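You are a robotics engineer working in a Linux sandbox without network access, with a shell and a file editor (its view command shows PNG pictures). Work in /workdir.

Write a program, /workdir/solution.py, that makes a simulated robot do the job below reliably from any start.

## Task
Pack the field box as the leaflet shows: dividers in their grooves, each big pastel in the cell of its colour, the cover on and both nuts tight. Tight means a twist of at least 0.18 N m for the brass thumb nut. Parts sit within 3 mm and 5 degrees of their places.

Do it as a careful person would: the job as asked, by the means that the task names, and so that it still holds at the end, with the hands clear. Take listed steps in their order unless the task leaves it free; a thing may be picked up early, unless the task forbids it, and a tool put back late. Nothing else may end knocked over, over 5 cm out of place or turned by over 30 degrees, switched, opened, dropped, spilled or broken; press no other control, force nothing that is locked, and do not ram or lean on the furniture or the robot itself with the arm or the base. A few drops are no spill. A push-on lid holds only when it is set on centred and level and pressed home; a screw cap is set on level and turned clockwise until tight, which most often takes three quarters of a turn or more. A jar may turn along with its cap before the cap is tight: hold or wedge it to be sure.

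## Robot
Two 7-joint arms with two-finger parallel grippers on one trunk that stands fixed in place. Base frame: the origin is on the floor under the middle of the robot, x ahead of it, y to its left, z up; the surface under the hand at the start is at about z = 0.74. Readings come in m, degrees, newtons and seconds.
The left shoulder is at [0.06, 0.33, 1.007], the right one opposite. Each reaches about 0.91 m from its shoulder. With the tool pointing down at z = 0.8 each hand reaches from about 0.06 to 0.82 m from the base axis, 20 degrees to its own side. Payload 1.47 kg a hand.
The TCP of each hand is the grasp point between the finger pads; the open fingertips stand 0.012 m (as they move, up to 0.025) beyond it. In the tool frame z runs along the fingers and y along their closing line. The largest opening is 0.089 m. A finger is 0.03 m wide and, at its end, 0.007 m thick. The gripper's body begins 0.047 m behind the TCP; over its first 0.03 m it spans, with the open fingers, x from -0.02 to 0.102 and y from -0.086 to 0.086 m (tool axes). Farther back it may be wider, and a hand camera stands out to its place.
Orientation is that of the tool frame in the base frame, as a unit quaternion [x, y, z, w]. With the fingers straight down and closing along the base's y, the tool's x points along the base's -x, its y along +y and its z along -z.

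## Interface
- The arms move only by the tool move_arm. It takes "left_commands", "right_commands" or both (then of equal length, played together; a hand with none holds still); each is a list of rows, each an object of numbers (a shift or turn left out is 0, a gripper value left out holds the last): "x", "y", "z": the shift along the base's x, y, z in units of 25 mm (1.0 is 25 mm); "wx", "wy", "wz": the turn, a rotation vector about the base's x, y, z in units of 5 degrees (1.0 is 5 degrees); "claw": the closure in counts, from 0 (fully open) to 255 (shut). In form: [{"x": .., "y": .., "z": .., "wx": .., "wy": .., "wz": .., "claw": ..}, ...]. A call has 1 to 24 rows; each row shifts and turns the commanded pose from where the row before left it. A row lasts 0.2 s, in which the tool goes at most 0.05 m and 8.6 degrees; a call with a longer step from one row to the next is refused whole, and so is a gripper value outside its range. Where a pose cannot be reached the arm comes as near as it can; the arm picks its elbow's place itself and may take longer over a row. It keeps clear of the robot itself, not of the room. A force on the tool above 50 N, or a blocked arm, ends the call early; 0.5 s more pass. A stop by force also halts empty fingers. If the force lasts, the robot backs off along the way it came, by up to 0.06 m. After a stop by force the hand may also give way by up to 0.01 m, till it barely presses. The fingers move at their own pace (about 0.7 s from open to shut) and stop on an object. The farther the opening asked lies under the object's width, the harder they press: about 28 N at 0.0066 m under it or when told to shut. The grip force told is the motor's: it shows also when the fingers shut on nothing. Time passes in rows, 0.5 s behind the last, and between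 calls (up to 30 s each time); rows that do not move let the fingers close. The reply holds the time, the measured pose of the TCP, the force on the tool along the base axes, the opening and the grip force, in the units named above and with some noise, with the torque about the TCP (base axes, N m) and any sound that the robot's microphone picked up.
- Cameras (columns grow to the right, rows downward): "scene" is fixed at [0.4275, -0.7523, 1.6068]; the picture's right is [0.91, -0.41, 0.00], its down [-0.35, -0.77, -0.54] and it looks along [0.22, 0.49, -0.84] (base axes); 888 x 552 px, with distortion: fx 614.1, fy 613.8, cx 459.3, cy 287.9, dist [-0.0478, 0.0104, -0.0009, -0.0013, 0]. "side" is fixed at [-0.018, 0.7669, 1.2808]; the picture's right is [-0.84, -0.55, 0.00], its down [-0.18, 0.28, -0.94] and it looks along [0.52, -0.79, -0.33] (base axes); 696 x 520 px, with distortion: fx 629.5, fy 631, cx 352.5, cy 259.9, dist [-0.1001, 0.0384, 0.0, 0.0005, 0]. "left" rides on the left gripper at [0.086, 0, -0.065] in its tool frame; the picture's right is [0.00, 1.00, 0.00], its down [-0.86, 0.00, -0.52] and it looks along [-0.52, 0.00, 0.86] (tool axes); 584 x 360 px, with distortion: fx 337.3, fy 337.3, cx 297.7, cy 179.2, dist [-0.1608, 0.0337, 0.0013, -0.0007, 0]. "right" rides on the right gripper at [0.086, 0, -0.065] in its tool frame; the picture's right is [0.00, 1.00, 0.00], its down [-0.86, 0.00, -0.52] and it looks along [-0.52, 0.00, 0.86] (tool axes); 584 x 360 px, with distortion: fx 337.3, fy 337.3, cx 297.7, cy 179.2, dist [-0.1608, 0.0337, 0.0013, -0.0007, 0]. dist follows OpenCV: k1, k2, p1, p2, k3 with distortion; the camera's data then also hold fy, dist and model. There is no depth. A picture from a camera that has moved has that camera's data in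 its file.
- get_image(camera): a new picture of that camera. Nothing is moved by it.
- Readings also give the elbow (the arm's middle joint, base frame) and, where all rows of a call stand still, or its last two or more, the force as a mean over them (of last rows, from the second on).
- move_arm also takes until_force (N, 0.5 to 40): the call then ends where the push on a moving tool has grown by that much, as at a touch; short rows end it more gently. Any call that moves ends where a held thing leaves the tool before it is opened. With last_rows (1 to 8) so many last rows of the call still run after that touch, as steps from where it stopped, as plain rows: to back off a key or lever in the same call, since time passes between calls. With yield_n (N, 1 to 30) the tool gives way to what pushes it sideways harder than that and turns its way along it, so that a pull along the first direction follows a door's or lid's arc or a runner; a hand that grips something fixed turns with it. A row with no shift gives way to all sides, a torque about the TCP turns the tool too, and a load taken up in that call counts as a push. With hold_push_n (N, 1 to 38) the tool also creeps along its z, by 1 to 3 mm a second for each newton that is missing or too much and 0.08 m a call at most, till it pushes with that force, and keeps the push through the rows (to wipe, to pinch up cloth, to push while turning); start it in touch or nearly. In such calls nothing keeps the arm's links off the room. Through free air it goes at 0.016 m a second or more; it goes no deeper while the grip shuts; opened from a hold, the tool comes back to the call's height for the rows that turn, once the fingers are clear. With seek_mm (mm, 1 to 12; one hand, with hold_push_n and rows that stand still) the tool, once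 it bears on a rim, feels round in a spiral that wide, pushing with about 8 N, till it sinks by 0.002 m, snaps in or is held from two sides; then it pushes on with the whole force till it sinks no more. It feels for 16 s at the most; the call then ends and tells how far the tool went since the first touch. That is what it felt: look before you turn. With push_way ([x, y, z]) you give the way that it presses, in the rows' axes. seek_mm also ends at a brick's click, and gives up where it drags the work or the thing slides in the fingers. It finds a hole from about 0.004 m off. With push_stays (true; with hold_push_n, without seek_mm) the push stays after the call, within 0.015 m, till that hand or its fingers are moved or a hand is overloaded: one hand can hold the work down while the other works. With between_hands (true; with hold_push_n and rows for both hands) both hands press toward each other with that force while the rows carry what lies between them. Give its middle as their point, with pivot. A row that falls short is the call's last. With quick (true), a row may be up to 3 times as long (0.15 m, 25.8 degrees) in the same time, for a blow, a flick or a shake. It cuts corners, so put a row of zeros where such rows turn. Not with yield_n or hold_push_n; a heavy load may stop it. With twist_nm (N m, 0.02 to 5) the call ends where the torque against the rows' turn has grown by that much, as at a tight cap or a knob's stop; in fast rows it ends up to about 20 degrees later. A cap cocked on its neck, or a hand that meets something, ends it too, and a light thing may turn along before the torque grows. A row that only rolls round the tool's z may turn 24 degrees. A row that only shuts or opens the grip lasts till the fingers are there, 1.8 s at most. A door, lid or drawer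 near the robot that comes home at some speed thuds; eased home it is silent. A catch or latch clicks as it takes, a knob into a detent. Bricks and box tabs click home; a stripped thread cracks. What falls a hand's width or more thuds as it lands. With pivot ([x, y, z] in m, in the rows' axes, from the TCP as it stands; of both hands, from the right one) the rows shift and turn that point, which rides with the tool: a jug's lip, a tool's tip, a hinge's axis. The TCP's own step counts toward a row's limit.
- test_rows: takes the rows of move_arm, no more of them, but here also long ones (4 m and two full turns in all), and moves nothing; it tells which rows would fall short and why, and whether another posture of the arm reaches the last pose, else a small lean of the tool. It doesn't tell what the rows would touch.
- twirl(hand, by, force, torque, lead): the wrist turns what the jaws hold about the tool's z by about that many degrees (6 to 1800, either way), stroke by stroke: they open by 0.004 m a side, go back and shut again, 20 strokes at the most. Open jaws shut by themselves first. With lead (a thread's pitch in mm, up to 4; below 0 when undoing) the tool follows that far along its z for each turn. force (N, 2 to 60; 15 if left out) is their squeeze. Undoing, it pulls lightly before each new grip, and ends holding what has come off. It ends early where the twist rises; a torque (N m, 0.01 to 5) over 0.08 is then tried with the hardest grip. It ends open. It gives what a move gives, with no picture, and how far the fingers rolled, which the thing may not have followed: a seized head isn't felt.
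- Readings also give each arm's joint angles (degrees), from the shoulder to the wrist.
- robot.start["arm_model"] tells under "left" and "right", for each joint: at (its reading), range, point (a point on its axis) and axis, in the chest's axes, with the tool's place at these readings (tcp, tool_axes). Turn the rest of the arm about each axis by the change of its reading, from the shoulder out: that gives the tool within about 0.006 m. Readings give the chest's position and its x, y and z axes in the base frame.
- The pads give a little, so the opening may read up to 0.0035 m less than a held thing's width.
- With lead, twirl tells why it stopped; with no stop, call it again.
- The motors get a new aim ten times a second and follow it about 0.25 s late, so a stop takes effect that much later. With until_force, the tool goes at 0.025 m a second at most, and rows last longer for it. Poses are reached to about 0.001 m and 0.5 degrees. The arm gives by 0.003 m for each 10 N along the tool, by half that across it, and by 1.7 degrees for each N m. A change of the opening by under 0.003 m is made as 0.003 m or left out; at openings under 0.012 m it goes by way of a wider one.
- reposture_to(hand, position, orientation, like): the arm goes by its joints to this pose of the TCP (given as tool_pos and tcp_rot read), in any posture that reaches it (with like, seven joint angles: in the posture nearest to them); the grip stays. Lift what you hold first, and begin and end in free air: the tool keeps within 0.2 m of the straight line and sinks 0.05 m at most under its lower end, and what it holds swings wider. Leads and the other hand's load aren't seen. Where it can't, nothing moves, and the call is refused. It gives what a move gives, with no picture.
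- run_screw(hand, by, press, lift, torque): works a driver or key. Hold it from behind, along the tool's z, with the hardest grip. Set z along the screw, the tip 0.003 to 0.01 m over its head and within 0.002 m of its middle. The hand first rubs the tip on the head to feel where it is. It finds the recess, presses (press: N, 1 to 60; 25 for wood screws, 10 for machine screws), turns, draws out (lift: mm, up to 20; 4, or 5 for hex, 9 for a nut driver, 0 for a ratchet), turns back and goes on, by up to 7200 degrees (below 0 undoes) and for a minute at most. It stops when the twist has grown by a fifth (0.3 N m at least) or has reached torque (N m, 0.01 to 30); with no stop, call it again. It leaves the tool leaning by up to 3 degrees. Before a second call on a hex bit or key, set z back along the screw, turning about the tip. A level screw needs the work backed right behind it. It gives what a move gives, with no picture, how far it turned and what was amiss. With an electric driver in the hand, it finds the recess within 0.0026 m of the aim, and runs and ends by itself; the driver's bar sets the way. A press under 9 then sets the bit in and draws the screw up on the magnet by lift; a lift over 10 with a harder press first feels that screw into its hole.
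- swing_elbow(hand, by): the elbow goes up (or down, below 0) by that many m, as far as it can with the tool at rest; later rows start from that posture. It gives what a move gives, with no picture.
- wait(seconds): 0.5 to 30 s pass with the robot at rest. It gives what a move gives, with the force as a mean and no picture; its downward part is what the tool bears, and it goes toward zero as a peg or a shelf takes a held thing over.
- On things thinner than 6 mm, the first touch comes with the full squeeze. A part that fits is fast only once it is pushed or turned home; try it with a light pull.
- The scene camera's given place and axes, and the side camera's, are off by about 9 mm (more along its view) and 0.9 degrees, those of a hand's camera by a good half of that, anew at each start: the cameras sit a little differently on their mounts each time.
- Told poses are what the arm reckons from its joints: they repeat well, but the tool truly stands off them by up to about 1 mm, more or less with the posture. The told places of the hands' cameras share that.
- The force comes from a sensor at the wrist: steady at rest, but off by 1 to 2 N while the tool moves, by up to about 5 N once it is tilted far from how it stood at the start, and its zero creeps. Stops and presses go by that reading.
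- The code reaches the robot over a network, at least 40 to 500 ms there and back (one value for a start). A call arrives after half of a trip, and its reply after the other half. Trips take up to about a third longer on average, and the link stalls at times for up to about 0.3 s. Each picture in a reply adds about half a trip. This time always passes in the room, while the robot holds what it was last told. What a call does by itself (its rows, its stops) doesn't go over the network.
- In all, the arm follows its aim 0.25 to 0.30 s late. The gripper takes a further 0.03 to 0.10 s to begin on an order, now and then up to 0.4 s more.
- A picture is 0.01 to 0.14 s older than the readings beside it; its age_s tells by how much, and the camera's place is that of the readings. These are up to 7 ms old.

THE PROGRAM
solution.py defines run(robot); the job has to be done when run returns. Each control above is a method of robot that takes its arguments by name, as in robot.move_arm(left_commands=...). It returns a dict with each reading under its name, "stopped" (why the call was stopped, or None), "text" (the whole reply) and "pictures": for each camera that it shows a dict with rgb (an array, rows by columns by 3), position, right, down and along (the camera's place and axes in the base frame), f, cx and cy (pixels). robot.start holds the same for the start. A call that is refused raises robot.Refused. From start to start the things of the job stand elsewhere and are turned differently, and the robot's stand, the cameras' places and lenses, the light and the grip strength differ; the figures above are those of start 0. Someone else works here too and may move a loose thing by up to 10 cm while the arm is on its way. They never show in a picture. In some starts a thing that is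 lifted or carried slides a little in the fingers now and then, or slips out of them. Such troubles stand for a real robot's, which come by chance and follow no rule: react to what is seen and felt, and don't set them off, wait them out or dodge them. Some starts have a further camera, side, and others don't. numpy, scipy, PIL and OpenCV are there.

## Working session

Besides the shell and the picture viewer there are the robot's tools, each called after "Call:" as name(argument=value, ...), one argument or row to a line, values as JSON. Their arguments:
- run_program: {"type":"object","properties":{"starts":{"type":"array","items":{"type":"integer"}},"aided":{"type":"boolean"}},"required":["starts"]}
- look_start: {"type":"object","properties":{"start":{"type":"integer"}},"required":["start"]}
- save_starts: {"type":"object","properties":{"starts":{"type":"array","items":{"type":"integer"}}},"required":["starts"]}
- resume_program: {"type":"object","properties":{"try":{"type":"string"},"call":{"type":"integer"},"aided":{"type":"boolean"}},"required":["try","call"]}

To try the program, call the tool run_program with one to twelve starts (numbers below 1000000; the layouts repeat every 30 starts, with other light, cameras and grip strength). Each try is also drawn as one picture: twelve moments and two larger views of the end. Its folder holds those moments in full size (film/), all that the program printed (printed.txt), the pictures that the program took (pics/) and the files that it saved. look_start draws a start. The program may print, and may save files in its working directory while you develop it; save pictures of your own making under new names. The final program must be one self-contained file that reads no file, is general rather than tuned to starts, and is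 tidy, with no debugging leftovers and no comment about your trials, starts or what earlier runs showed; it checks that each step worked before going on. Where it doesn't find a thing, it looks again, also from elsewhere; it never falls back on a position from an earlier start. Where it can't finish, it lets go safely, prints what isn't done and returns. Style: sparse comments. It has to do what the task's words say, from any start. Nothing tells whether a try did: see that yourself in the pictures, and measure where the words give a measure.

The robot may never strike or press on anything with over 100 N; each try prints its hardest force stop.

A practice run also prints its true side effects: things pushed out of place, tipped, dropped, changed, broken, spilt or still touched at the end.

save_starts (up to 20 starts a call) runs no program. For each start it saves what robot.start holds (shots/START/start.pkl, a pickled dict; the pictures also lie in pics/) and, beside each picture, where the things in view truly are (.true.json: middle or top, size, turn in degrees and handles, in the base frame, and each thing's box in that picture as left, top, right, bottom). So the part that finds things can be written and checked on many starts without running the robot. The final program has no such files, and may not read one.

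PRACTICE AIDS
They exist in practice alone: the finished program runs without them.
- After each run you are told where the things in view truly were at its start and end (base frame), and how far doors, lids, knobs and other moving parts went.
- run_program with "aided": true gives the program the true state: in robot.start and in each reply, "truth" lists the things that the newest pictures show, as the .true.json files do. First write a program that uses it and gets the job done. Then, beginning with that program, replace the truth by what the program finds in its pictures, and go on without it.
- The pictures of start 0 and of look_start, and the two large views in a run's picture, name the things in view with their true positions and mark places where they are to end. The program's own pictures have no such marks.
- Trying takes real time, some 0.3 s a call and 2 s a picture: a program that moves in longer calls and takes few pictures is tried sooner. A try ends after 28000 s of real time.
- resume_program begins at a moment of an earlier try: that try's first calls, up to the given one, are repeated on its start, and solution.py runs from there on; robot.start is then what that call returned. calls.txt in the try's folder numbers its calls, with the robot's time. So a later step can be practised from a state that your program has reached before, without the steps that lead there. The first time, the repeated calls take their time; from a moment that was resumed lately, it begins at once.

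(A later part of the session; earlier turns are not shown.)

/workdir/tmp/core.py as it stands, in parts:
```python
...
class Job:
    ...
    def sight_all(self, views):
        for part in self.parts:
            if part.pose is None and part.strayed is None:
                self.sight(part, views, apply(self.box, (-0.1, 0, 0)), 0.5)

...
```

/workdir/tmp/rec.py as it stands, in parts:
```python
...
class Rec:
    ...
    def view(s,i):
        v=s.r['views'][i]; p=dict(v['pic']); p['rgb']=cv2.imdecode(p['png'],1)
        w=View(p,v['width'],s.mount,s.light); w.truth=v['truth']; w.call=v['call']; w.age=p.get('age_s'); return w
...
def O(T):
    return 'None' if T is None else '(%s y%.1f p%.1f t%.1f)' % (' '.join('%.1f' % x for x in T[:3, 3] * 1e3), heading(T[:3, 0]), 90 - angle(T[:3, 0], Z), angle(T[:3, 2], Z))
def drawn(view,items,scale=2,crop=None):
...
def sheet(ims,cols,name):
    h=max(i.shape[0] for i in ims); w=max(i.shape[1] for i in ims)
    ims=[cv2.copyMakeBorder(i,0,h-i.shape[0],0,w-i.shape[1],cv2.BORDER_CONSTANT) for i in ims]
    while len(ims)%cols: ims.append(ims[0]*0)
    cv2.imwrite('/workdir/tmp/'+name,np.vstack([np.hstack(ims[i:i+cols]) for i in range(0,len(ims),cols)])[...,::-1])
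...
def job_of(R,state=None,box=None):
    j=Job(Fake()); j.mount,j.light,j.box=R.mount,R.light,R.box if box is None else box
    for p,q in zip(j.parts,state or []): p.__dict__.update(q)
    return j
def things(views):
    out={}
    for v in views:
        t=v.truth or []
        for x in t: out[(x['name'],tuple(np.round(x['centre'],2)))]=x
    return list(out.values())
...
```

```bash
cd /workdir; cat tmp/dev.py; cat tmp/ed.py; cat tmp/t1.py; ls shots; ls runs/031_start47 | head -30
```

```text
import pickle, time, traceback
T0 = time.time()
_LOG = open('log.txt', 'w')
def LOG(*a):
    print(*a, file=_LOG, flush=True)
def F(T):
    v = untwist(T); return '[%s|%s]' % (' '.join('%.1f' % x for x in v[:3] * 1e3), ' '.join('%.1f' % x for x in np.degrees(v[3:])))
def P(T):
    v = lean_and_yaw(T); return '[%s|%.1f %.1f %.1f]' % (' '.join('%.1f' % x for x in T[:3, 3] * 1e3), v[0], v[1], v[3])
def O(T):
    return 'None' if T is None else '(%s y%.1f p%.1f t%.1f)' % (' '.join('%.1f' % x for x in T[:3, 3] * 1e3), heading(T[:3, 0]), 90 - angle(T[:3, 0], Z), angle(T[:3, 2], Z))
REC = dict(views=[], events=[])
RNG = np.random.default_rng(OPTS.get('seed', 0) + int(time.time()) * (not OPTS.get('seed')))
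class Proxy:
    def __init__(s, r): s.r = r; s.start = r.start; s.Refused = r.Refused; s.n = 0; s.truth = None; s.fuse = None; s.was = None
    def __getattr__(s, k):
        def f(**a):
            s.n += 1
            if k == 'move_arm' and JOB.load and JOB.arm.holding and 'right_commands' in a and 'until_force' not in a and OPTS.get('drop'):
                part = JOB.load[0]; kind = type(part).__name__
                if s.was is not JOB.load:
                    s.was = JOB.load; n = getattr(part, 'drops', 0)
                    s.fuse = RNG.integers(*OPTS.get('fuse', (3, 30))) if RNG.random() < OPTS['drop'].get(kind, 0) and n < OPTS.get('most', 1) else None
                rows = a['right_commands']
                if s.fuse is not None:
                    if s.fuse < len(rows) or len(rows) > 3 and (JOB.near_target() if s.fuse < 99 else 0):
                        i = min(s.fuse, len(rows) - 1); rows = [dict(r) for r in rows[:i + 3]]; rows[i].update(claw(min(JOB.arm.width + .012, OPEN))); s.fuse = None
                        part.drops = getattr(part, 'drops', 0) + 1
                        s.r.move_arm(right_commands=rows); s.n += 1; a = dict(right_commands=[claw(0)]); LOG('  ** forced drop of', part.name, 'row', i, 'of', len(rows))
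                    else: s.fuse -= len(rows)
            r = getattr(s.r, k)(**a)
            if r.get('truth') and k == 'get_image': s.truth = r['truth']['things'] if isinstance(r['truth'], dict) else r['truth']
            if k == 'get_image':
                p = dict(r['pictures']['right']); p['png'] = cv2.imencode('.png', p.pop('rgb'))[1]
                REC['views'].append(dict(call=s.n, pic=p, truth=s.truth, width=JOB.arm.width))
            elif k not in ('move_arm', 'wait'): LOG('      %d %s %s t=%.0f' % (s.n, k, r.get('stopped'), r.get('time_s', 0)), r[a.get('hand', 'right') + '_tool_pos'], np.int32(r[a.get('hand', 'right') + '_joint angles']), [l for l in r['text'].split('\n') if 'roll' in l or 'strok' in l])
            elif r.get('stopped') and 'as was asked' not in r['stopped']: LOG('      %d STOP' % s.n, r['stopped'])
            for l in r.get('text', '').split('\n'):
                if 'sound' in l or 'heard' in l or 'microph' in l: LOG('      %d HEARD' % s.n, l)
            return r
        return f
Job.near_target = lambda s: np.linalg.norm((s.arm.T[:3, 3] - (s.box @ s.load[0].target)[:3, 3])[:2]) < .03 and s.arm.T[2, 3] > .845
def truth_of(part):
    tr = [t for t in JOB.robot.truth or [] if part.name in t['name'] and 'yaw' in t]
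    if not tr: return ''
    T = JOB.arm.T @ JOB.held if JOB.load and JOB.load[0] is part else part.pose
    if T is None: return str([(t['centre'], t['yaw'], t['tilt']) for t in tr])
    t = min(tr, key=lambda t: np.linalg.norm(t['centre'] - T[:3, 3]))
    c = T[:3, 3] + T[:3, 2] * (-.0125 if 'div' in part.name else .0105 if 'cover' in part.name else 0)
    off = '' if JOB.load else ' OFF(%s y%.0f)' % (' '.join('%.1f' % x for x in (t['centre'] - apply(JOB.truebox(), part.target[:3, 3])) * 1e3), wrapped(t['yaw'], 90)) if within(JOB.box, BATTENS, t['centre']) else ''
    return off + ' ERR(%s y%.1f tilt%.0f)' % (' '.join('%.1f' % x for x in (c - t['centre']) * 1e3), wrapped(heading(T[:3, 0]) - t['yaw'], 90), t['tilt'])
def wrap(cls, name, post):
    old = getattr(cls, name)
    def f(s, *a, **k):
        try: r = old(s, *a, **k)
        except Trouble as e:
            if not hasattr(e, 'said'): LOG('  !! %s: %s' % (name, e)); e.said = 1
            raise
        post(s, r, *a, **k); return r
    setattr(cls, name, f)
_fit = fit
LAST = [0]
def fit(views, shape, guess, *a, **k):
    T, q = _fit(views, shape, guess, *a, **k); LAST[0] = q
    if shape is STUD: LOG('   stud', F(inverse(guess) @ T), '%.2f' % q)
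    return T, q
def _mv(s, r, T, width=None, step=0.03, **o):
    e = s.T[:3, 3] - T[:3, 3]; d = np.degrees(untwist(s.T @ inverse(T))[3:])
    if r or np.linalg.norm(e) > .0025 or np.abs(d).max() > 1.5 or s.side == 'left':
        LOG('    %d %s %s %s e %s %s F %s w %.1f %s' % (s.robot.n, s.side[0], 'feel' if o else 'move', P(s.T), np.round(e * 1e3, 1), np.round(d, 1), s.read('ft_force'), s.width * 1e3, 'TOUCH' if r else ''), np.int32(s.read('joint angles')) if not o else '')
wrap(Arm, 'move', _mv)
wrap(Arm, 'grip', lambda s, r, w: LOG('    %d %s grip %.1f -> %.1f F %s z %.1f' % (s.robot.n, s.side[0], w * 1e3, s.width * 1e3, s.read('ft_force'), s.T[2, 3] * 1e3)))
def ev(kind, part, T): REC['events'].append(dict(kind=kind, name=part.name, T=T, view=len(REC['views']) - 1, box=JOB.box))
wrap(Job, 'settle_in', lambda s, r, *a: (LOG('box', O(s.box), 'mount', F(inverse(MOUNT) @ s.mount), s.light, [p.colour for p in s.pastels]), REC.update(mount=s.mount, light=s.light, box=s.box)))
wrap(Job, 'sight_all', lambda s, r, *a: LOG('all; missing', [p.name for p in s.parts if p.pose is None]))
_sight = Job.sight
def sight(s, p, views, centre, radius):
    t = time.process_time(); before = p.pose; r = _sight(s, p, views, centre, radius)
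    if p.strayed is not None or not r:
        LOG('   sight', p.name, 'strayed' * (p.strayed is not None), len(views), 'views to', len(REC['views']) - 1, 'r', radius, O(p.pose) if r else None, truth_of(p) if r else '', 'cpu %.0f' % (time.process_time() - t))
        REC['events'].append(dict(kind='sight', name=p.name, part=s.parts.index(p), T=p.pose if r else None, view=len(REC['views']) - 1, n=len(views), centre=centre, radius=radius, box=s.box, state=state(s), before=before))
    return r
Job.sight = sight
def state(s): return [{k: getattr(p, k) for k in ('pose', 'done', 'home', 'target', 'strayed') if hasattr(p, k)} for p in s.parts]
wrap(Job, 'locate', lambda s, r, p: (LOG('  located', p.name, O(p.pose), truth_of(p)), ev('located', p, p.pose)))
wrap(Job, 'choose', lambda s, r, p: LOG('  chose %.2f' % r[1].cost, P(r[0]), 'rel', P(r[1].tool), r[1][2:], np.int32(s.arm.reply['right_joint angles'])))
wrap(Job, 'refit_box', lambda s, r, *a: LAST[0] < .7 and LOG('   box', O(s.box), '%.2f' % LAST[0]))
Q = [0]
for c in (Part, Divider, Pastel, Cover, Nut):
    for n in ('in_hand', 'at'):
        if n in c.__dict__: wrap(c, n, lambda s, r, *a, **k: Q.__setitem__(0, r[1]))
def _st(s, r, T, points, tol): LOG('    %d steered' % s.robot.n, np.round((apply(s.T, points) - apply(T, points))[:, :2].ravel() * 1e3, 1), '%.1f' % (s.T[2, 3] * 1e3))
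wrap(Arm, 'steer', _st)
_ch = Job.check_hold
def check_hold(s, p, *a):
    H = s.held
    try: return _ch(s, p, *a)
    finally: LOG('   held', F(inverse(H) @ s.held), '%.2f' % Q[0], truth_of(p)); ev('held', p, s.arm.T @ s.held)
Job.check_hold = check_hold
wrap(Job, 'check', lambda s, r, p, *a: (LOG('  in place', p.name, p.done, F(inverse(s.box @ p.target) @ p.pose) if p.pose is not None else None, '%.2f' % Q[0], truth_of(p)), ev('placed', p, p.pose)))
for n in ('take', 'lay_out', 'sink', 'recover', 'put_pastel', 'put_nut', 'put_cover', 'put_divider', 'hover', 'stand_up', 'straddle', 'nudge', 'put_back', 'review', 'retighten'): wrap(Job, n, lambda *a, **k: None)
_advance = Job.advance
def advance(s, part, *a):
    LOG('== %s call %d t=%.0f real=%.0f' % (part.name, s.robot.n, s.arm.reply['time_s'], time.time() - T0))
    pickle.dump(dict(mount=s.mount, light=s.light, box=s.box, order=[p.name for p in s.pastels], parts=state(s)), open('state_%d.pkl' % s.robot.n, 'wb'))
    if time.time() - T0 > OPTS.get('limit', 4000): raise SystemError('limit')
    try: return _advance(s, part, *a)
    except Trouble as e:
        if not hasattr(e, 'said'): LOG('  !!', e)
        raise
Job.advance = advance
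_init = Job.__init__
def init(s, r):
    global JOB
    JOB = s; _init(s, r)
    s.truebox = lambda: ([frame(np.r_[t['centre'][:2], .7845], spin(Z, wrapped(t['yaw'], 90))) for t in s.robot.truth if t['name'].endswith('field box')] + [s.box])[0]
    if OPTS.get('no_twirl'): s.tighten = lambda p, h: (s.arm.rise(.03), setattr(p, 'done', True), LOG('  nut on', truth_of(p)))
    if OPTS.get('only'):
        for p in s.parts:
            if type(p).__name__ not in OPTS['only']: p.skip = True
Job.__init__ = init
if OPTS.get('state'):
    def settle_in(s, *a):
        d = pickle.load(open('/workdir/runs/' + OPTS['state'] + '.pkl', 'rb')); s.mount, s.light, s.box = d['mount'], d['light'], d['box']
        for p, q in zip(s.parts, d['parts']): p.__dict__.update({k: v for k, v in q.items() if k != 'target' or isinstance(p, Pastel)})
        s.pastels.sort(key=lambda p: d['order'].index(p.name)); REC.update(mount=s.mount, light=s.light, box=s.box); s.robot.n = int(OPTS['state'].split('_')[-1])
    Job.prepare = lambda s: settle_in(s)
    _fill = Job.fill
    Job.fill = lambda s: s.cover.done or _fill(s)
if OPTS.get('only'):
    _pack = Job.pack
    Job.pack = lambda s, parts, put: type(parts[0]).__name__ in OPTS['only'] and _pack(s, parts, put) or all(p.done for p in parts)
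_sq = Job.square
def square(s, p, w):
    H = s.held; _sq(s, p, w); LOG('   squared', F(inverse(H) @ s.held))
Job.square = square
if OPTS.get('test'): exec(open('/workdir/tmp/%s.py' % OPTS['test']).read())
_run = run
def run(robot):
    try: _run(Proxy(robot))
    except Exception: LOG(traceback.format_exc()); print(traceback.format_exc()[-300:])
    finally: LOG('END t=%.0f cpu=%.0f' % (JOB.arm.reply['time_s'], time.process_time()), [p.name for p in JOB.parts if not p.done]); pickle.dump(REC, open('rec.pkl', 'wb'))
def sub(path, old, new):
    s=open(path).read(); assert s.count(old)==1,(path,old,s.count(old)); open(path,'w').write(s.replace(old,new))
def between(path,a,b,new):
    s=open(path).read(); i=s.index(a); j=s.index(b,i+1) if b else len(s); open(path,'w').write(s[:i]+new+s[j:])
G,A,C,V,E,P,J=['/workdir/src/'+n+'.py' for n in 'a_geo b_arm c_shapes d_view e_site f_parts g_job'.split()]; D='/workdir/tmp/dev.py'
from rec import *
import time,glob
for run in sys.argv[1:]:
    R=Rec(run); j=job_of(R); V=[R.view(i) for i in range(3)]; t0=time.time()
    box=j.find_box(V,np.array([.63,-.25,.784]),.4); b2=j.find_box([R.view(3)],box[:3,3],.06)
    j.sight_all(V); th=things(V)
    E=[err(p,p.pose,th) for p in j.parts]
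    print(run,'box %.1f %.1f'%(apart(box,R.box)*1e3,apart(b2,R.box)*1e3),' '.join('%s:%s'%(p.name[:3],'--' if e is None else '%.0f'%np.linalg.norm(e[0])) for p,e in zip(j.parts,E)),'%.0fs'%(time.time()-t0))
0
1
10
11
12
13
14
15
16
17
18
19
2
20
21
22
23
24
25
26
27
28
29
3
4
5
6
7
8
9
calls.txt
film
film.png
log.txt
pics
printed.txt
rec.pkl
solution.py
state_128.pkl
state_184.pkl
state_21.pkl
state_211.pkl
state_235.pkl
state_254.pkl
state_279.pkl
state_303.pkl
state_328.pkl
state_355.pkl
state_383.pkl
state_394.pkl
state_404.pkl
state_414.pkl
state_424.pkl
state_436.pkl
state_461.pkl
state_482.pkl
state_507.pkl
state_522.pkl
state_547.pkl
state_56.pkl
```

```bash
cd /workdir; grep -n "" runs/031_start47/log.txt | cut -c1-220 | head -120
```

```text
1:    1 l move [349.1 399.2 999.6|0.0 0.0 180.0] e [-0.9 -0.8 -0.4] [0. 0. 0.] F [0.0, -0.2, -0.2] w 88.8  [  34  -46  -36  141  -26   79 -167]
2:      3 reposture_to None t=9 [0.5801, -0.2494, 0.9799] [  7  10   1 102   0  67   9] []
3:   sight nut  3 views to 8 r 0.5 None  cpu 1
4:all; missing ['nut']
5:box (681.5 -299.4 783.6 y0.0 p0.0 t0.0) mount [-1.9 0.6 2.3|-1.1 0.1 0.6] (array([105.42622 , 114.37586 , 125.053375], dtype=float32), np.float32(1.1278079)) ['green', 'teal', 'blue', 'purple', 'yellow', 'orange', 'red
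6:== long divider call 21 t=44 real=128
7:   sight yellow pastel  2 views to 10 r 0.03 None  cpu 0
8:  located long divider (548.6 -299.5 775.4 y90.1 p0.0 t0.0)  ERR(0.6 0.5 -0.1 y0.1 tilt0)
9:  chose 0.00 [548.5 -273.5 786.4|0.0 0.0 90.1] rel [26.0 0.0 11.0|0.0 0.0 0.0] (0.004, 0.02, True, 0.0) [ -44   -1   42  135   17   47 -104]
10:    32 r grip 0.0 -> 4.0 F [-0.4, 0.2, 0.2] z 786.7
11:    37 r feel [607.8 -299.0 820.4|0.2 -0.2 -90.1] e [ 0.6 -0.1 18.5] [0.1 0.1 0. ] F [-0.3, 0.2, 0.8] w 4.0 TOUCH 
12:   squared [-0.0 -0.0 -0.5|-0.0 0.0 -0.0]
13:   held [-0.0 0.2 0.0|0.0 -0.0 0.0] 0.94  ERR(0.8 0.6 -1.5 y-0.0 tilt0)
14:    44 steered [ 0.1  0.2 -0.1  0.2] 822.4
15:    48 r feel [681.6 -325.0 794.3|0.2 0.2 -90.1] e [-0.4 -0.1  3.9] [-0.1  0.1  0. ] F [-0.8, 0.0, 0.5] w 4.0 TOUCH 
16:    49 r feel [681.7 -325.0 794.3|0.2 0.2 -90.1] e [0.1 0.  9. ] [0. 0. 0.] F [-0.8, 0.0, 0.3] w 4.0 TOUCH 
17:    50 r grip 14.0 -> 14.0 F [-0.4, 0.0, 0.0] z 794.3
18:  in place long divider True [-0.2 -0.3 -0.4|0.0 0.0 -0.1] 0.89  OFF(-0.6 -0.5 -13.0 y0) ERR(0.9 0.3 0.1 y-0.0 tilt0)
19:== short divider call 56 t=144 real=237
20:      58 reposture_to None t=149 [0.5801, -0.2498, 0.9804] [  8  10   0 102   0  67   9] []
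21:  located short divider (563.1 -39.6 775.1 y90.0 p0.0 t0.0)  ERR(0.1 0.4 -0.4 y-0.0 tilt0)
22:  chose 0.00 [563.1 -13.6 786.1|0.0 0.0 90.0] rel [26.0 0.0 11.0|0.0 0.0 0.0] (0.004, 0.02, True, 0.0) [  5  13  24 121   7  41 -66]
23:    68 r grip 0.0 -> 4.0 F [-1.1, 0.3, 0.1] z 786.1
24:    73 r feel [713.3 -390.3 819.9|-0.1 0.1 -0.3] e [ 1.1  0.  17.9] [ 0.1 -0.  -0. ] F [-0.5, 0.4, 0.7] w 4.0 TOUCH 
25:   squared [0.0 -0.0 0.1|0.0 0.1 0.0]
26:   held [0.0 -0.0 0.0|0.0 -0.0 0.1] 0.89  ERR(0.4 0.4 -0.9 y0.2 tilt0)
27:    84 steered [ 0.  -0.2  0.   0.2] 821.3
28:    87 r feel [707.7 -255.1 793.9|0.5 0.1 0.1] e [1.  0.1 4.6] [0. 0. 0.] F [-0.3, -0.1, 0.6] w 4.0 TOUCH 
29:    88 r feel [707.8 -255.1 793.9|0.5 0.1 0.1] e [0.1 0.  9. ] [0. 0. 0.] F [-0.2, 0.1, 1.0] w 4.0 TOUCH 
30:    89 r grip 14.0 -> 14.0 F [-0.5, 0.3, 0.4] z 793.8
31:  in place short divider True [0.8 0.3 -0.3|0.0 0.1 0.1] 0.88  OFF(1.0 0.0 -13.5 y0) ERR(0.4 1.0 -0.2 y0.2 tilt0)
32:== short divider call 95 t=213 real=329
33:  located short divider (518.9 -559.9 774.7 y90.0 p0.0 t0.0)  ERR(0.9 0.1 -0.8 y0.0 tilt0)
34:  chose 0.00 [518.9 -585.9 785.7|0.0 -0.0 -90.0] rel [26.0 0.0 11.0|0.0 0.0 0.0] (0.004, 0.02, True, 0.0) [  2  24 -24 105  -2  48  71]
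35:    105 r grip 0.0 -> 4.0 F [-0.4, 0.3, -0.3] z 785.4
36:    110 r feel [712.4 -389.8 819.4|-0.2 -0.0 0.0] e [ 0.7 -0.1 18.1] [-0.  -0.1  0. ] F [-0.8, 0.4, 0.5] w 4.0 TOUCH 
37:   squared [0.0 -0.0 0.0|0.0 0.2 0.0]
38:   held [-0.2 -0.0 0.0|0.0 -0.0 0.1] 0.92  ERR(0.0 1.1 -1.9 y-0.1 tilt0)
39:    116 steered [-0.1  0.3 -0.1 -0.1] 821.9
40:    120 r feel [707.3 -299.1 793.0|-0.1 -0.1 -0.2] e [0.2 0.  3.3] [0. 0. 0.] F [-0.6, 0.7, 0.9] w 4.0 TOUCH 
41:    121 r feel [707.7 -299.0 793.1|-0.1 -0.1 -0.2] e [0.4 0.1 9.1] [0. 0. 0.] F [-0.5, 0.5, 0.6] w 4.0 TOUCH 
42:    122 r grip 14.0 -> 14.0 F [-0.3, 0.5, -0.1] z 793.0
43:  in place short divider True [0.8 0.2 -0.7|0.0 0.1 -0.1] 0.91  OFF(1.0 0.0 -13.5 y0) ERR(0.4 0.7 -0.6 y-0.1 tilt0)
44:== short divider call 128 t=273 real=409
45:  located short divider (505.0 -39.5 775.3 y90.1 p0.0 t0.0)  ERR(0.0 0.5 -0.2 y0.1 tilt0)
46:  chose 0.00 [505.0 -13.5 786.2|0.0 0.0 90.1] rel [26.0 0.0 11.0|0.0 0.0 0.0] (0.004, 0.02, True, 0.0) [  0   4  34 132  12  38 -66]
47:    138 r grip 0.0 -> 4.0 F [-0.2, 0.3, 0.5] z 786.6
48:    143 r feel [713.1 -389.9 820.3|-0.0 0.1 0.1] e [ 0.5  0.1 18.4] [0. 0. 0.] F [-0.2, 0.3, 0.1] w 4.0 TOUCH 
49:   squared [0.0 -0.0 -0.4|-0.0 -0.0 0.0]
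50:   held [-0.1 -0.0 0.0|0.0 -0.0 0.1] 0.87  ERR(-0.3 0.7 -1.0 y-0.2 tilt0)
51:    159 steered [0.1 0.  0.1 0.5] 822.7
52:    160 r feel [708.5 -343.3 818.4|-0.1 -0.1 0.1] e [ 0.5 -0.5  1.1] [0. 0. 0.] F [-0.1, 0.3, 0.1] w 4.0 TOUCH 
53:    173 steered [-0.1  0.  -0.1  0.5] 821.7
54:    176 r feel [708.4 -343.4 794.3|0.2 0.1 0.1] e [0.4 0.  4. ] [ 0.  -0.1 -0. ] F [-0.2, 0.2, 0.6] w 4.0 TOUCH 
55:    177 r feel [708.5 -343.1 794.4|0.2 0.1 0.1] e [0.1 0.3 9.1] [0. 0. 0.] F [-0.4, 0.2, 1.3] w 4.0 TOUCH 
56:    178 r grip 14.0 -> 14.0 F [-0.5, 0.4, 0.4] z 793.8
57:  in place short divider True [-0.6 -0.1 -0.5|0.0 0.1 0.2] 0.91  OFF(1.0 0.0 -13.5 y0) ERR(-0.9 0.6 -0.5 y0.2 tilt0)
58:== green pastel call 184 t=358 real=541
59:  located green pastel (655.2 -607.2 760.0 y102.2 p0.0 t0.0)  ERR(1.2 0.8 -1.0 y0.2 tilt0)
60:  chose 0.00 [654.8 -605.4 783.8|-17.6 -3.8 -77.8] rel [-1.8 0.0 23.8|0.0 -18.0 0.0] (0.0225, 0.034, True, 0.0) [ -8  51 -17  62   3  61  58]
61:    194 r grip 0.0 -> 22.4 F [-0.4, 0.2, 0.6] z 782.7
62:   held [0.0 0.0 -0.0|-0.0 -0.0 -0.0] 0.47  ERR(-0.0 0.9 -1.0 y1.4 tilt0)
63:    203 steered [ 0.2 -0.4] 821.6
64:    205 r grip 25.5 -> 24.4 F [1.9, -1.3, 2.6] z 802.0
65:  in place green pastel True [0.0 0.9 0.5|0.0 0.0 -0.1] 0.68  OFF(-0.0 1.0 0.0 y0) ERR(0.5 0.3 -0.5 y-0.1 tilt30)
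66:== teal pastel call 211 t=402 real=590
67:  located teal pastel (736.8 -496.1 760.1 y13.8 p-0.0 t0.0)  ERR(0.8 0.9 -0.9 y-0.2 tilt9)
68:  chose 0.00 [735.0 -496.6 783.9|4.3 -17.5 13.8] rel [-1.8 0.0 23.8|0.0 -18.0 0.0] (0.0225, 0.034, True, 0.0) [-18  35  10  90  -1  43 -24]
69:    221 r grip 0.0 -> 22.0 F [-0.4, -0.3, 0.6] z 784.3
70:   held [0.0 0.0 -0.0|0.0 0.0 0.0] 0.40  ERR(0.4 0.7 -1.6 y-1.1 tilt9)
71:    227 steered [-0.  -0.1] 822.8
72:    229 r grip 25.5 -> 25.2 F [-0.1, -0.8, 3.1] z 801.0
73:  in place teal pastel False [-1.3 -1.1 0.8|-0.0 0.0 -2.6] 0.55  OFF(-1.0 -1.0 0.0 y-2) ERR(0.2 0.5 -0.2 y-0.5 tilt0)
74:== teal pastel call 235 t=442 real=635
75:    240 steered [-0.3  0. ] 815.0
76:    242 r grip 24.5 -> 24.4 F [-0.2, -0.3, 1.1] z 808.8
77:    243 r feel [718.6 -277.5 800.6|0.1 -22.1 -0.1] e [-0.1  0.1  2.5] [0.  0.1 0. ] F [-0.6, -0.4, 1.3] w 24.4 TOUCH 
78:    244 r grip 17.5 -> 19.2 F [-0.3, -0.2, 0.6] z 800.8
79:    247 steered [-0.4 -0.1] 801.8
80:    248 r grip 24.0 -> 24.0 F [-0.5, -0.6, 0.7] z 801.9
81:  in place teal pastel True [-0.8 0.4 0.7|0.0 0.0 -0.6] 0.63  OFF(-0.0 1.0 0.0 y0) ERR(-0.3 0.3 0.1 y-0.4 tilt0)
82:== blue pastel call 254 t=469 real=668
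83:  located blue pastel (718.9 -583.5 760.4 y0.6 p0.0 t0.0)  ERR(0.9 0.5 -0.6 y0.6 tilt0)
84:  chose 0.00 [717.1 -583.6 784.2|0.2 -18.0 0.6] rel [-1.8 0.0 23.8|0.0 -18.0 0.0] (0.0225, 0.034, True, 0.0) [-20  37   4  85   2  45 -20]
85:    264 r grip 0.0 -> 22.8 F [-0.6, -0.5, 0.8] z 785.1
86:   held [0.0 -0.0 -0.0|0.0 0.0 -0.0] 0.45  ERR(1.4 0.1 -0.8 y0.4 tilt0)
87:    271 steered [ 0.2 -0.3] 821.8
88:    273 r grip 25.5 -> 25.2 F [0.2, 0.2, 3.0] z 800.8
89:  in place blue pastel False [1.1 -2.7 0.5|0.0 -0.0 0.6] 0.68  OFF(2.0 -3.0 0.0 y1) ERR(-0.2 1.1 -0.4 y-0.3 tilt27)
90:== blue pastel call 279 t=511 real=712
91:    281 steered [-0.2  0.2] 814.1
92:    283 r grip 24.5 -> 24.4 F [-0.6, -0.2, 0.5] z 808.8
93:    284 r feel [722.0 -321.2 800.7|0.1 -21.9 0.1] e [ 0.4 -0.1  2.6] [-0.1 -0.   0.1] F [-0.4, -0.2, 1.0] w 24.4 TOUCH 
94:    285 r grip 17.5 -> 19.6 F [0.0, -0.2, 0.7] z 800.8
95:    296 steered [ 0.4 -0.1] 802.0
96:    297 r grip 24.0 -> 23.6 F [-0.7, -0.5, 0.4] z 801.8
97:  in place blue pastel True [0.4 0.1 0.5|-0.0 -0.0 0.2] 0.64  OFF(1.0 0.0 0.0 y1) ERR(-0.1 1.1 -0.2 y-0.6 tilt27)
98:== purple pastel call 303 t=542 real=750
99:  located purple pastel (569.9 -537.0 760.3 y171.7 p0.0 t0.0)  ERR(0.9 -0.0 -0.7 y-0.3 tilt0)
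100:  chose 0.20 [568.7 -536.8 784.0|-1.7 -11.9 -8.3] rel [-1.2 0.0 23.7|0.0 -12.0 0.0] (0.0225, 0.034, True, 0.0) [-13  12  -1 125   3  30  -9]
101:    313 r grip 0.0 -> 22.0 F [-0.4, 0.3, 0.7] z 784.3
102:   held [0.0 -0.0 -0.0|-0.0 0.0 0.0] 0.59  ERR(1.3 0.5 -1.2 y-0.9 tilt0)
103:    320 steered [0.1 0.2] 822.4
104:    321 r feel [716.4 -365.3 802.0|-0.1 -11.8 0.2] e [-0.1 -0.1  2.1] [-0.1  0.2 -0.1] F [-0.6, 0.3, 1.1] w 22.0 TOUCH 
105:    322 r grip 25.5 -> 25.2 F [-0.4, 0.8, 1.1] z 802.2
106:  in place purple pastel False [-1.5 -3.3 0.8|0.0 -0.0 0.5] 0.57  OFF(-1.0 -3.0 0.0 y1) ERR(0.1 0.5 -0.1 y-0.4 tilt0)
107:== purple pastel call 328 t=584 real=796
108:    331 steered [0.3 0.2] 815.0
109:    333 r grip 24.5 -> 24.4 F [-0.4, -0.5, 0.6] z 808.4
110:    334 r feel [718.9 -365.5 803.0|0.2 -22.3 -0.2] e [ 0.2 -0.6  4.9] [0. 0. 0.] F [-0.4, -0.7, 1.7] w 24.4 TOUCH 
111:    335 r grip 17.0 -> 17.6 F [-0.1, -0.7, 2.3] z 803.6
112:    336 r grip 24.5 -> 24.8 F [-0.8, -0.4, 0.9] z 802.8
113:    337 r feel [718.7 -365.2 801.7|0.1 -22.3 -0.2] e [ 0.3 -0.2  3.6] [0. 0. 0.] F [-0.7, -0.2, 1.4] w 24.4 TOUCH 
114:    338 r grip 15.0 -> 18.8 F [-0.7, -0.4, 1.0] z 801.8
115:    339 r grip 24.5 -> 24.8 F [-0.7, 0.1, 1.1] z 801.8
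116:    340 r feel [718.8 -365.2 801.7|0.1 -22.3 -0.2] e [0.1 0.1 3.6] [0. 0. 0.] F [-0.9, 0.0, 1.5] w 24.4 TOUCH 
117:    341 r grip 13.0 -> 18.8 F [-0.5, -0.2, 1.3] z 801.8
118:    342 r grip 24.5 -> 24.4 F [-0.3, -0.1, 1.2] z 801.8
119:    343 r feel [718.4 -365.3 801.7|0.1 -22.1 -0.2] e [0.  0.  3.6] [0. 0. 0.] F [-0.4, 0.0, 1.3] w 24.4 TOUCH 
120:    344 r grip 12.0 -> 18.8 F [-0.8, -0.3, 1.2] z 801.7
```

```bash
cd /workdir; sed -n 121,175p runs/031_start47/log.txt | cut -c1-220; cat > tmp/w1.py <<'E'
from rec import *
R=Rec('031_start47'); j=job_of(R); V=[R.view(i) for i in range(3)]
j.sight_all(V); th=things(V)
for t in th: print(t['name'],np.round(t['centre'],3),t.get('yaw'))
for p in j.parts: print(p.name,O(p.pose))
sheet([drawn(v,[(p.shape,p.pose,(255,0,255)) for p in j.parts if p.pose is not None],2) for v in V],2,'a.png')
E
cd tmp; python w1.py
```

```text
    345 r grip 24.5 -> 24.4 F [-0.3, -0.6, 1.0] z 801.8
    346 r feel [718.9 -365.0 801.6|-0.0 -22.1 -0.2] e [ 0.  -0.1  3.5] [0. 0. 0.] F [-0.4, -0.4, 1.2] w 24.4 TOUCH 
    347 r grip 17.5 -> 18.8 F [-0.6, -0.5, 1.1] z 801.8
    348 steered [ 0.1 -0.3] 803.2
    349 r grip 24.0 -> 23.2 F [-0.7, 0.1, 1.0] z 803.1
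  in place purple pastel True [-0.2 0.9 0.7|0.0 -0.0 2.0] 0.62  OFF(-0.0 1.0 0.0 y2) ERR(0.4 0.5 -0.2 y0.1 tilt0)
== yellow pastel call 355 t=622 real=856
   sight yellow pastel  2 views to 64 r 0.03 None  cpu 0
   sight yellow pastel  2 views to 64 r 0.13 None  cpu 0
   sight yellow pastel  3 views to 67 r 0.5 None  cpu 1
all; missing ['yellow pastel']
   sight yellow pastel strayed 3 views to 67 r 0.5 (493.9 -719.1 750.6 y138.9 p2.9 t3.0)  ERR(0.9 -0.1 -0.4 y-2.1 tilt101) cpu 4
   sight yellow pastel strayed 2 views to 69 r 0.03 (493.3 -718.8 749.2 y140.8 p-0.0 t0.0)  ERR(0.3 0.2 -1.8 y-0.2 tilt101) cpu 1
   sight nut  2 views to 69 r 0.03 None  cpu 0
  located yellow pastel (493.3 -718.8 749.2 y140.8 p-0.0 t0.0)  ERR(0.3 0.2 -1.8 y-0.2 tilt101)
  chose 1.17 [502.8 -726.5 773.0|-11.4 -14.0 -39.2] rel [12.2 0.0 23.8|0.0 -18.0 0.0] (0.0225, 0.034, False, 0.0) [-47  21  13 113 -11  34  14]
    376 r grip 0.0 -> 21.2 F [-0.1, -0.2, 0.7] z 773.5
    381 r feel [493.8 -463.0 798.1|-17.9 0.4 -90.2] e [-0.3 -0.6 16.1] [ 0.2  0.3 -0.3] F [-0.6, 0.0, 1.2] w 20.8 TOUCH 
    382 r grip 34.0 -> 34.8 F [-0.4, 0.3, 0.6] z 798.1
== yellow pastel call 383 t=685 real=921
   sight yellow pastel strayed 2 views to 72 r 0.03 (487.4 -449.3 760.2 y102.8 p0.0 t0.0)  ERR(0.4 0.7 -1.8 y-0.2 tilt74) cpu 1
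  located yellow pastel (487.4 -449.3 760.2 y102.8 p0.0 t0.0)  ERR(0.4 0.7 -1.8 y-0.2 tilt74)
  chose 0.00 [487.0 -447.6 784.0|-17.6 -4.0 -77.2] rel [-1.8 0.0 23.8|0.0 -18.0 0.0] (0.0225, 0.034, True, 0.0) [-16  14   8 116 -18  49  94]
    393 r feel [487.5 -445.7 793.6|-17.4 -4.3 -77.2] e [0.5 1.9 9.6] [ 0.1 -0.3  0.1] F [-1.1, 1.0, 2.2] w 34.0 TOUCH 
  !! take: the fingers met something
== yellow pastel call 394 t=702 real=941
   sight yellow pastel strayed 2 views to 75 r 0.03 (487.6 -449.9 760.2 y103.1 p0.0 t0.0)  ERR(0.6 0.1 -1.8 y0.1 tilt74) cpu 2
  located yellow pastel (487.6 -449.9 760.2 y103.1 p0.0 t0.0)  ERR(0.6 0.1 -1.8 y0.1 tilt74)
  chose 0.00 [488.0 -451.6 784.0|17.5 4.1 103.1] rel [-1.8 0.0 23.8|0.0 -18.0 0.0] (0.0225, 0.034, True, 0.0) [-13  12   6 122 -18  42  83]
    403 r feel [489.2 -454.2 791.4|17.5 3.9 103.2] e [ 1.2 -2.6  7.4] [-0.  -0.2  0. ] F [-2.1, -0.7, 1.1] w 33.5 TOUCH 
  !! take: the fingers met something
== yellow pastel call 404 t=724 real=964
   sight yellow pastel strayed 2 views to 78 r 0.03 (487.6 -449.5 760.2 y103.3 p0.0 t0.0)  ERR(0.6 0.5 -1.8 y0.3 tilt74) cpu 2
  located yellow pastel (487.6 -449.5 760.2 y103.3 p0.0 t0.0)  ERR(0.6 0.5 -1.8 y0.3 tilt74)
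  chose 0.40 [487.4 -448.9 783.5|-5.8 -1.4 -76.7] rel [-0.6 0.0 23.4|0.0 -6.0 0.0] (0.0225, 0.034, True, 0.0) [-40  15  35 122 -29  44  90]
    413 r feel [487.8 -448.1 792.2|-5.8 -0.8 -76.7] e [0.4 0.8 8.7] [ 0.1  0.5 -0. ] F [-0.6, 0.8, 0.7] w 34.4 TOUCH 
  !! take: the fingers met something
== yellow pastel call 414 t=745 real=985
   sight yellow pastel strayed 2 views to 81 r 0.03 (487.5 -449.2 760.2 y103.5 p0.0 t0.0)  ERR(0.5 0.8 -1.8 y0.5 tilt74) cpu 2
  located yellow pastel (487.5 -449.2 760.2 y103.5 p0.0 t0.0)  ERR(0.5 0.8 -1.8 y0.5 tilt74)
  chose 0.40 [487.6 -449.8 783.5|5.8 1.4 103.5] rel [-0.6 0.0 23.4|0.0 -6.0 0.0] (0.0225, 0.034, True, 0.0) [-46  16  41 122 -31  45  92]
    423 r feel [488.2 -451.0 791.4|5.7 1.5 103.5] e [ 0.6 -1.2  7.9] [-0.1  0.1  0. ] F [-1.2, 0.1, 0.8] w 34.4 TOUCH 
  !! take: the fingers met something
== yellow pastel call 424 t=765 real=1006
      426 reposture_to None t=770 [0.5794, -0.2503, 0.9807] [  8  10   0 102   0  67   9] []
   sight yellow pastel strayed 2 views to 84 r 0.03 (487.4 -449.4 760.2 y103.2 p0.0 t0.0)  ERR(0.4 0.6 -1.8 y0.2 tilt74) cpu 2
  located yellow pastel (487.4 -449.4 760.2 y103.2 p0.0 t0.0)  ERR(0.4 0.6 -1.8 y0.2 tilt74)
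  chose 0.58 [486.2 -444.3 784.0|17.5 4.1 103.2] rel [5.2 0.0 23.8|0.0 -18.0 0.0] (0.0225, 0.034, True, 0.0) [ -2  12  -4 122 -15  41  80]
    435 r feel [487.5 -448.7 792.6|17.1 3.7 102.7] e [ 1.3 -4.4  8.6] [-0.5 -0.3 -0.5] F [-1.7, -0.8, 2.0] w 34.0 TOUCH 
  !! take: the fingers met something
== orange pastel call 436 t=793 real=1034
  located orange pastel (480.5 -557.1 760.2 y65.4 p-0.0 t0.0)  ERR(1.5 0.9 -0.8 y-0.6 tilt0)
  chose 0.00 [481.3 -555.5 784.0|-16.4 7.5 -114.6] rel [-1.8 0.0 23.8|0.0 -18.0 0.0] (0.0225, 0.034, True, 0.0) [-21  22  -1 107 -14  51 101]
    447 r grip 0.0 -> 22.8 F [-0.5, 0.6, 0.4] z 783.1
   held [2.7 -0.4 0.0|-0.0 0.0 -0.1] 0.54  ERR(2.0 0.3 -1.0 y-0.8 tilt1)
long divider [ 0.548 -0.3    0.763] -90.0
short divider [ 0.563 -0.04   0.763] -90.0
short divider [ 0.505 -0.04   0.763] -90.0
short divider [ 0.518 -0.56   0.763] -90.0
big yellow pastel [ 0.493 -0.719  0.751] 141.0
big orange pastel [ 0.479 -0.558  0.761] -114.0
big red pastel [ 0.653 -0.463  0.761] -95.0
big brown pastel [ 0.57  -0.456  0.761] -82.0
big green pastel [ 0.654 -0.608  0.761] 101.0
big teal pastel [ 0.736 -0.497  0.761] -166.0
big blue pastel [ 0.717 -0.584  0.761] 0.0
big purple pastel [ 0.569 -0.537  0.761] 172.0
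field box cover [ 0.691 -0.045  0.767] -90.0
brass thumb nut [ 0.508 -0.317  0.758] 171.0
brass thumb nut [ 0.51  -0.437  0.758] -33.0
field box leaflet [ 0.891 -0.5    0.873] -90.0
walnut field box [ 0.681 -0.3    0.777] -90.0
cover (691.1 -43.9 755.3 y0.2 p-0.3 t0.4)
green pastel (655.1 -608.0 760.1 y101.8 p0.0 t0.0)
teal pastel (736.8 -496.3 760.1 y14.5 p-0.0 t0.0)
blue pastel (718.7 -583.8 760.1 y0.1 p-0.0 t0.0)
purple pastel (570.1 -536.8 760.1 y171.7 p0.0 t0.0)
yellow pastel (502.2 -334.3 760.1 y71.2 p-0.0 t0.0)
orange pastel (480.0 -557.5 760.1 y65.1 p0.0 t0.0)
red pastel (653.8 -462.6 760.1 y84.4 p0.0 t0.0)
brown pastel (571.1 -455.7 760.1 y98.4 p0.0 t0.0)
long divider (548.3 -299.5 774.4 y90.1 p-0.0 t0.0)
short divider (563.0 -38.9 775.2 y90.0 p-0.0 t0.0)
short divider (518.8 -560.3 775.4 y90.0 p-0.0 t0.0)
short divider (504.9 -39.0 775.4 y90.2 p-0.0 t0.0)
nut (483.0 -709.5 761.1 y94.0 p-30.7 t30.7)
nut None
```

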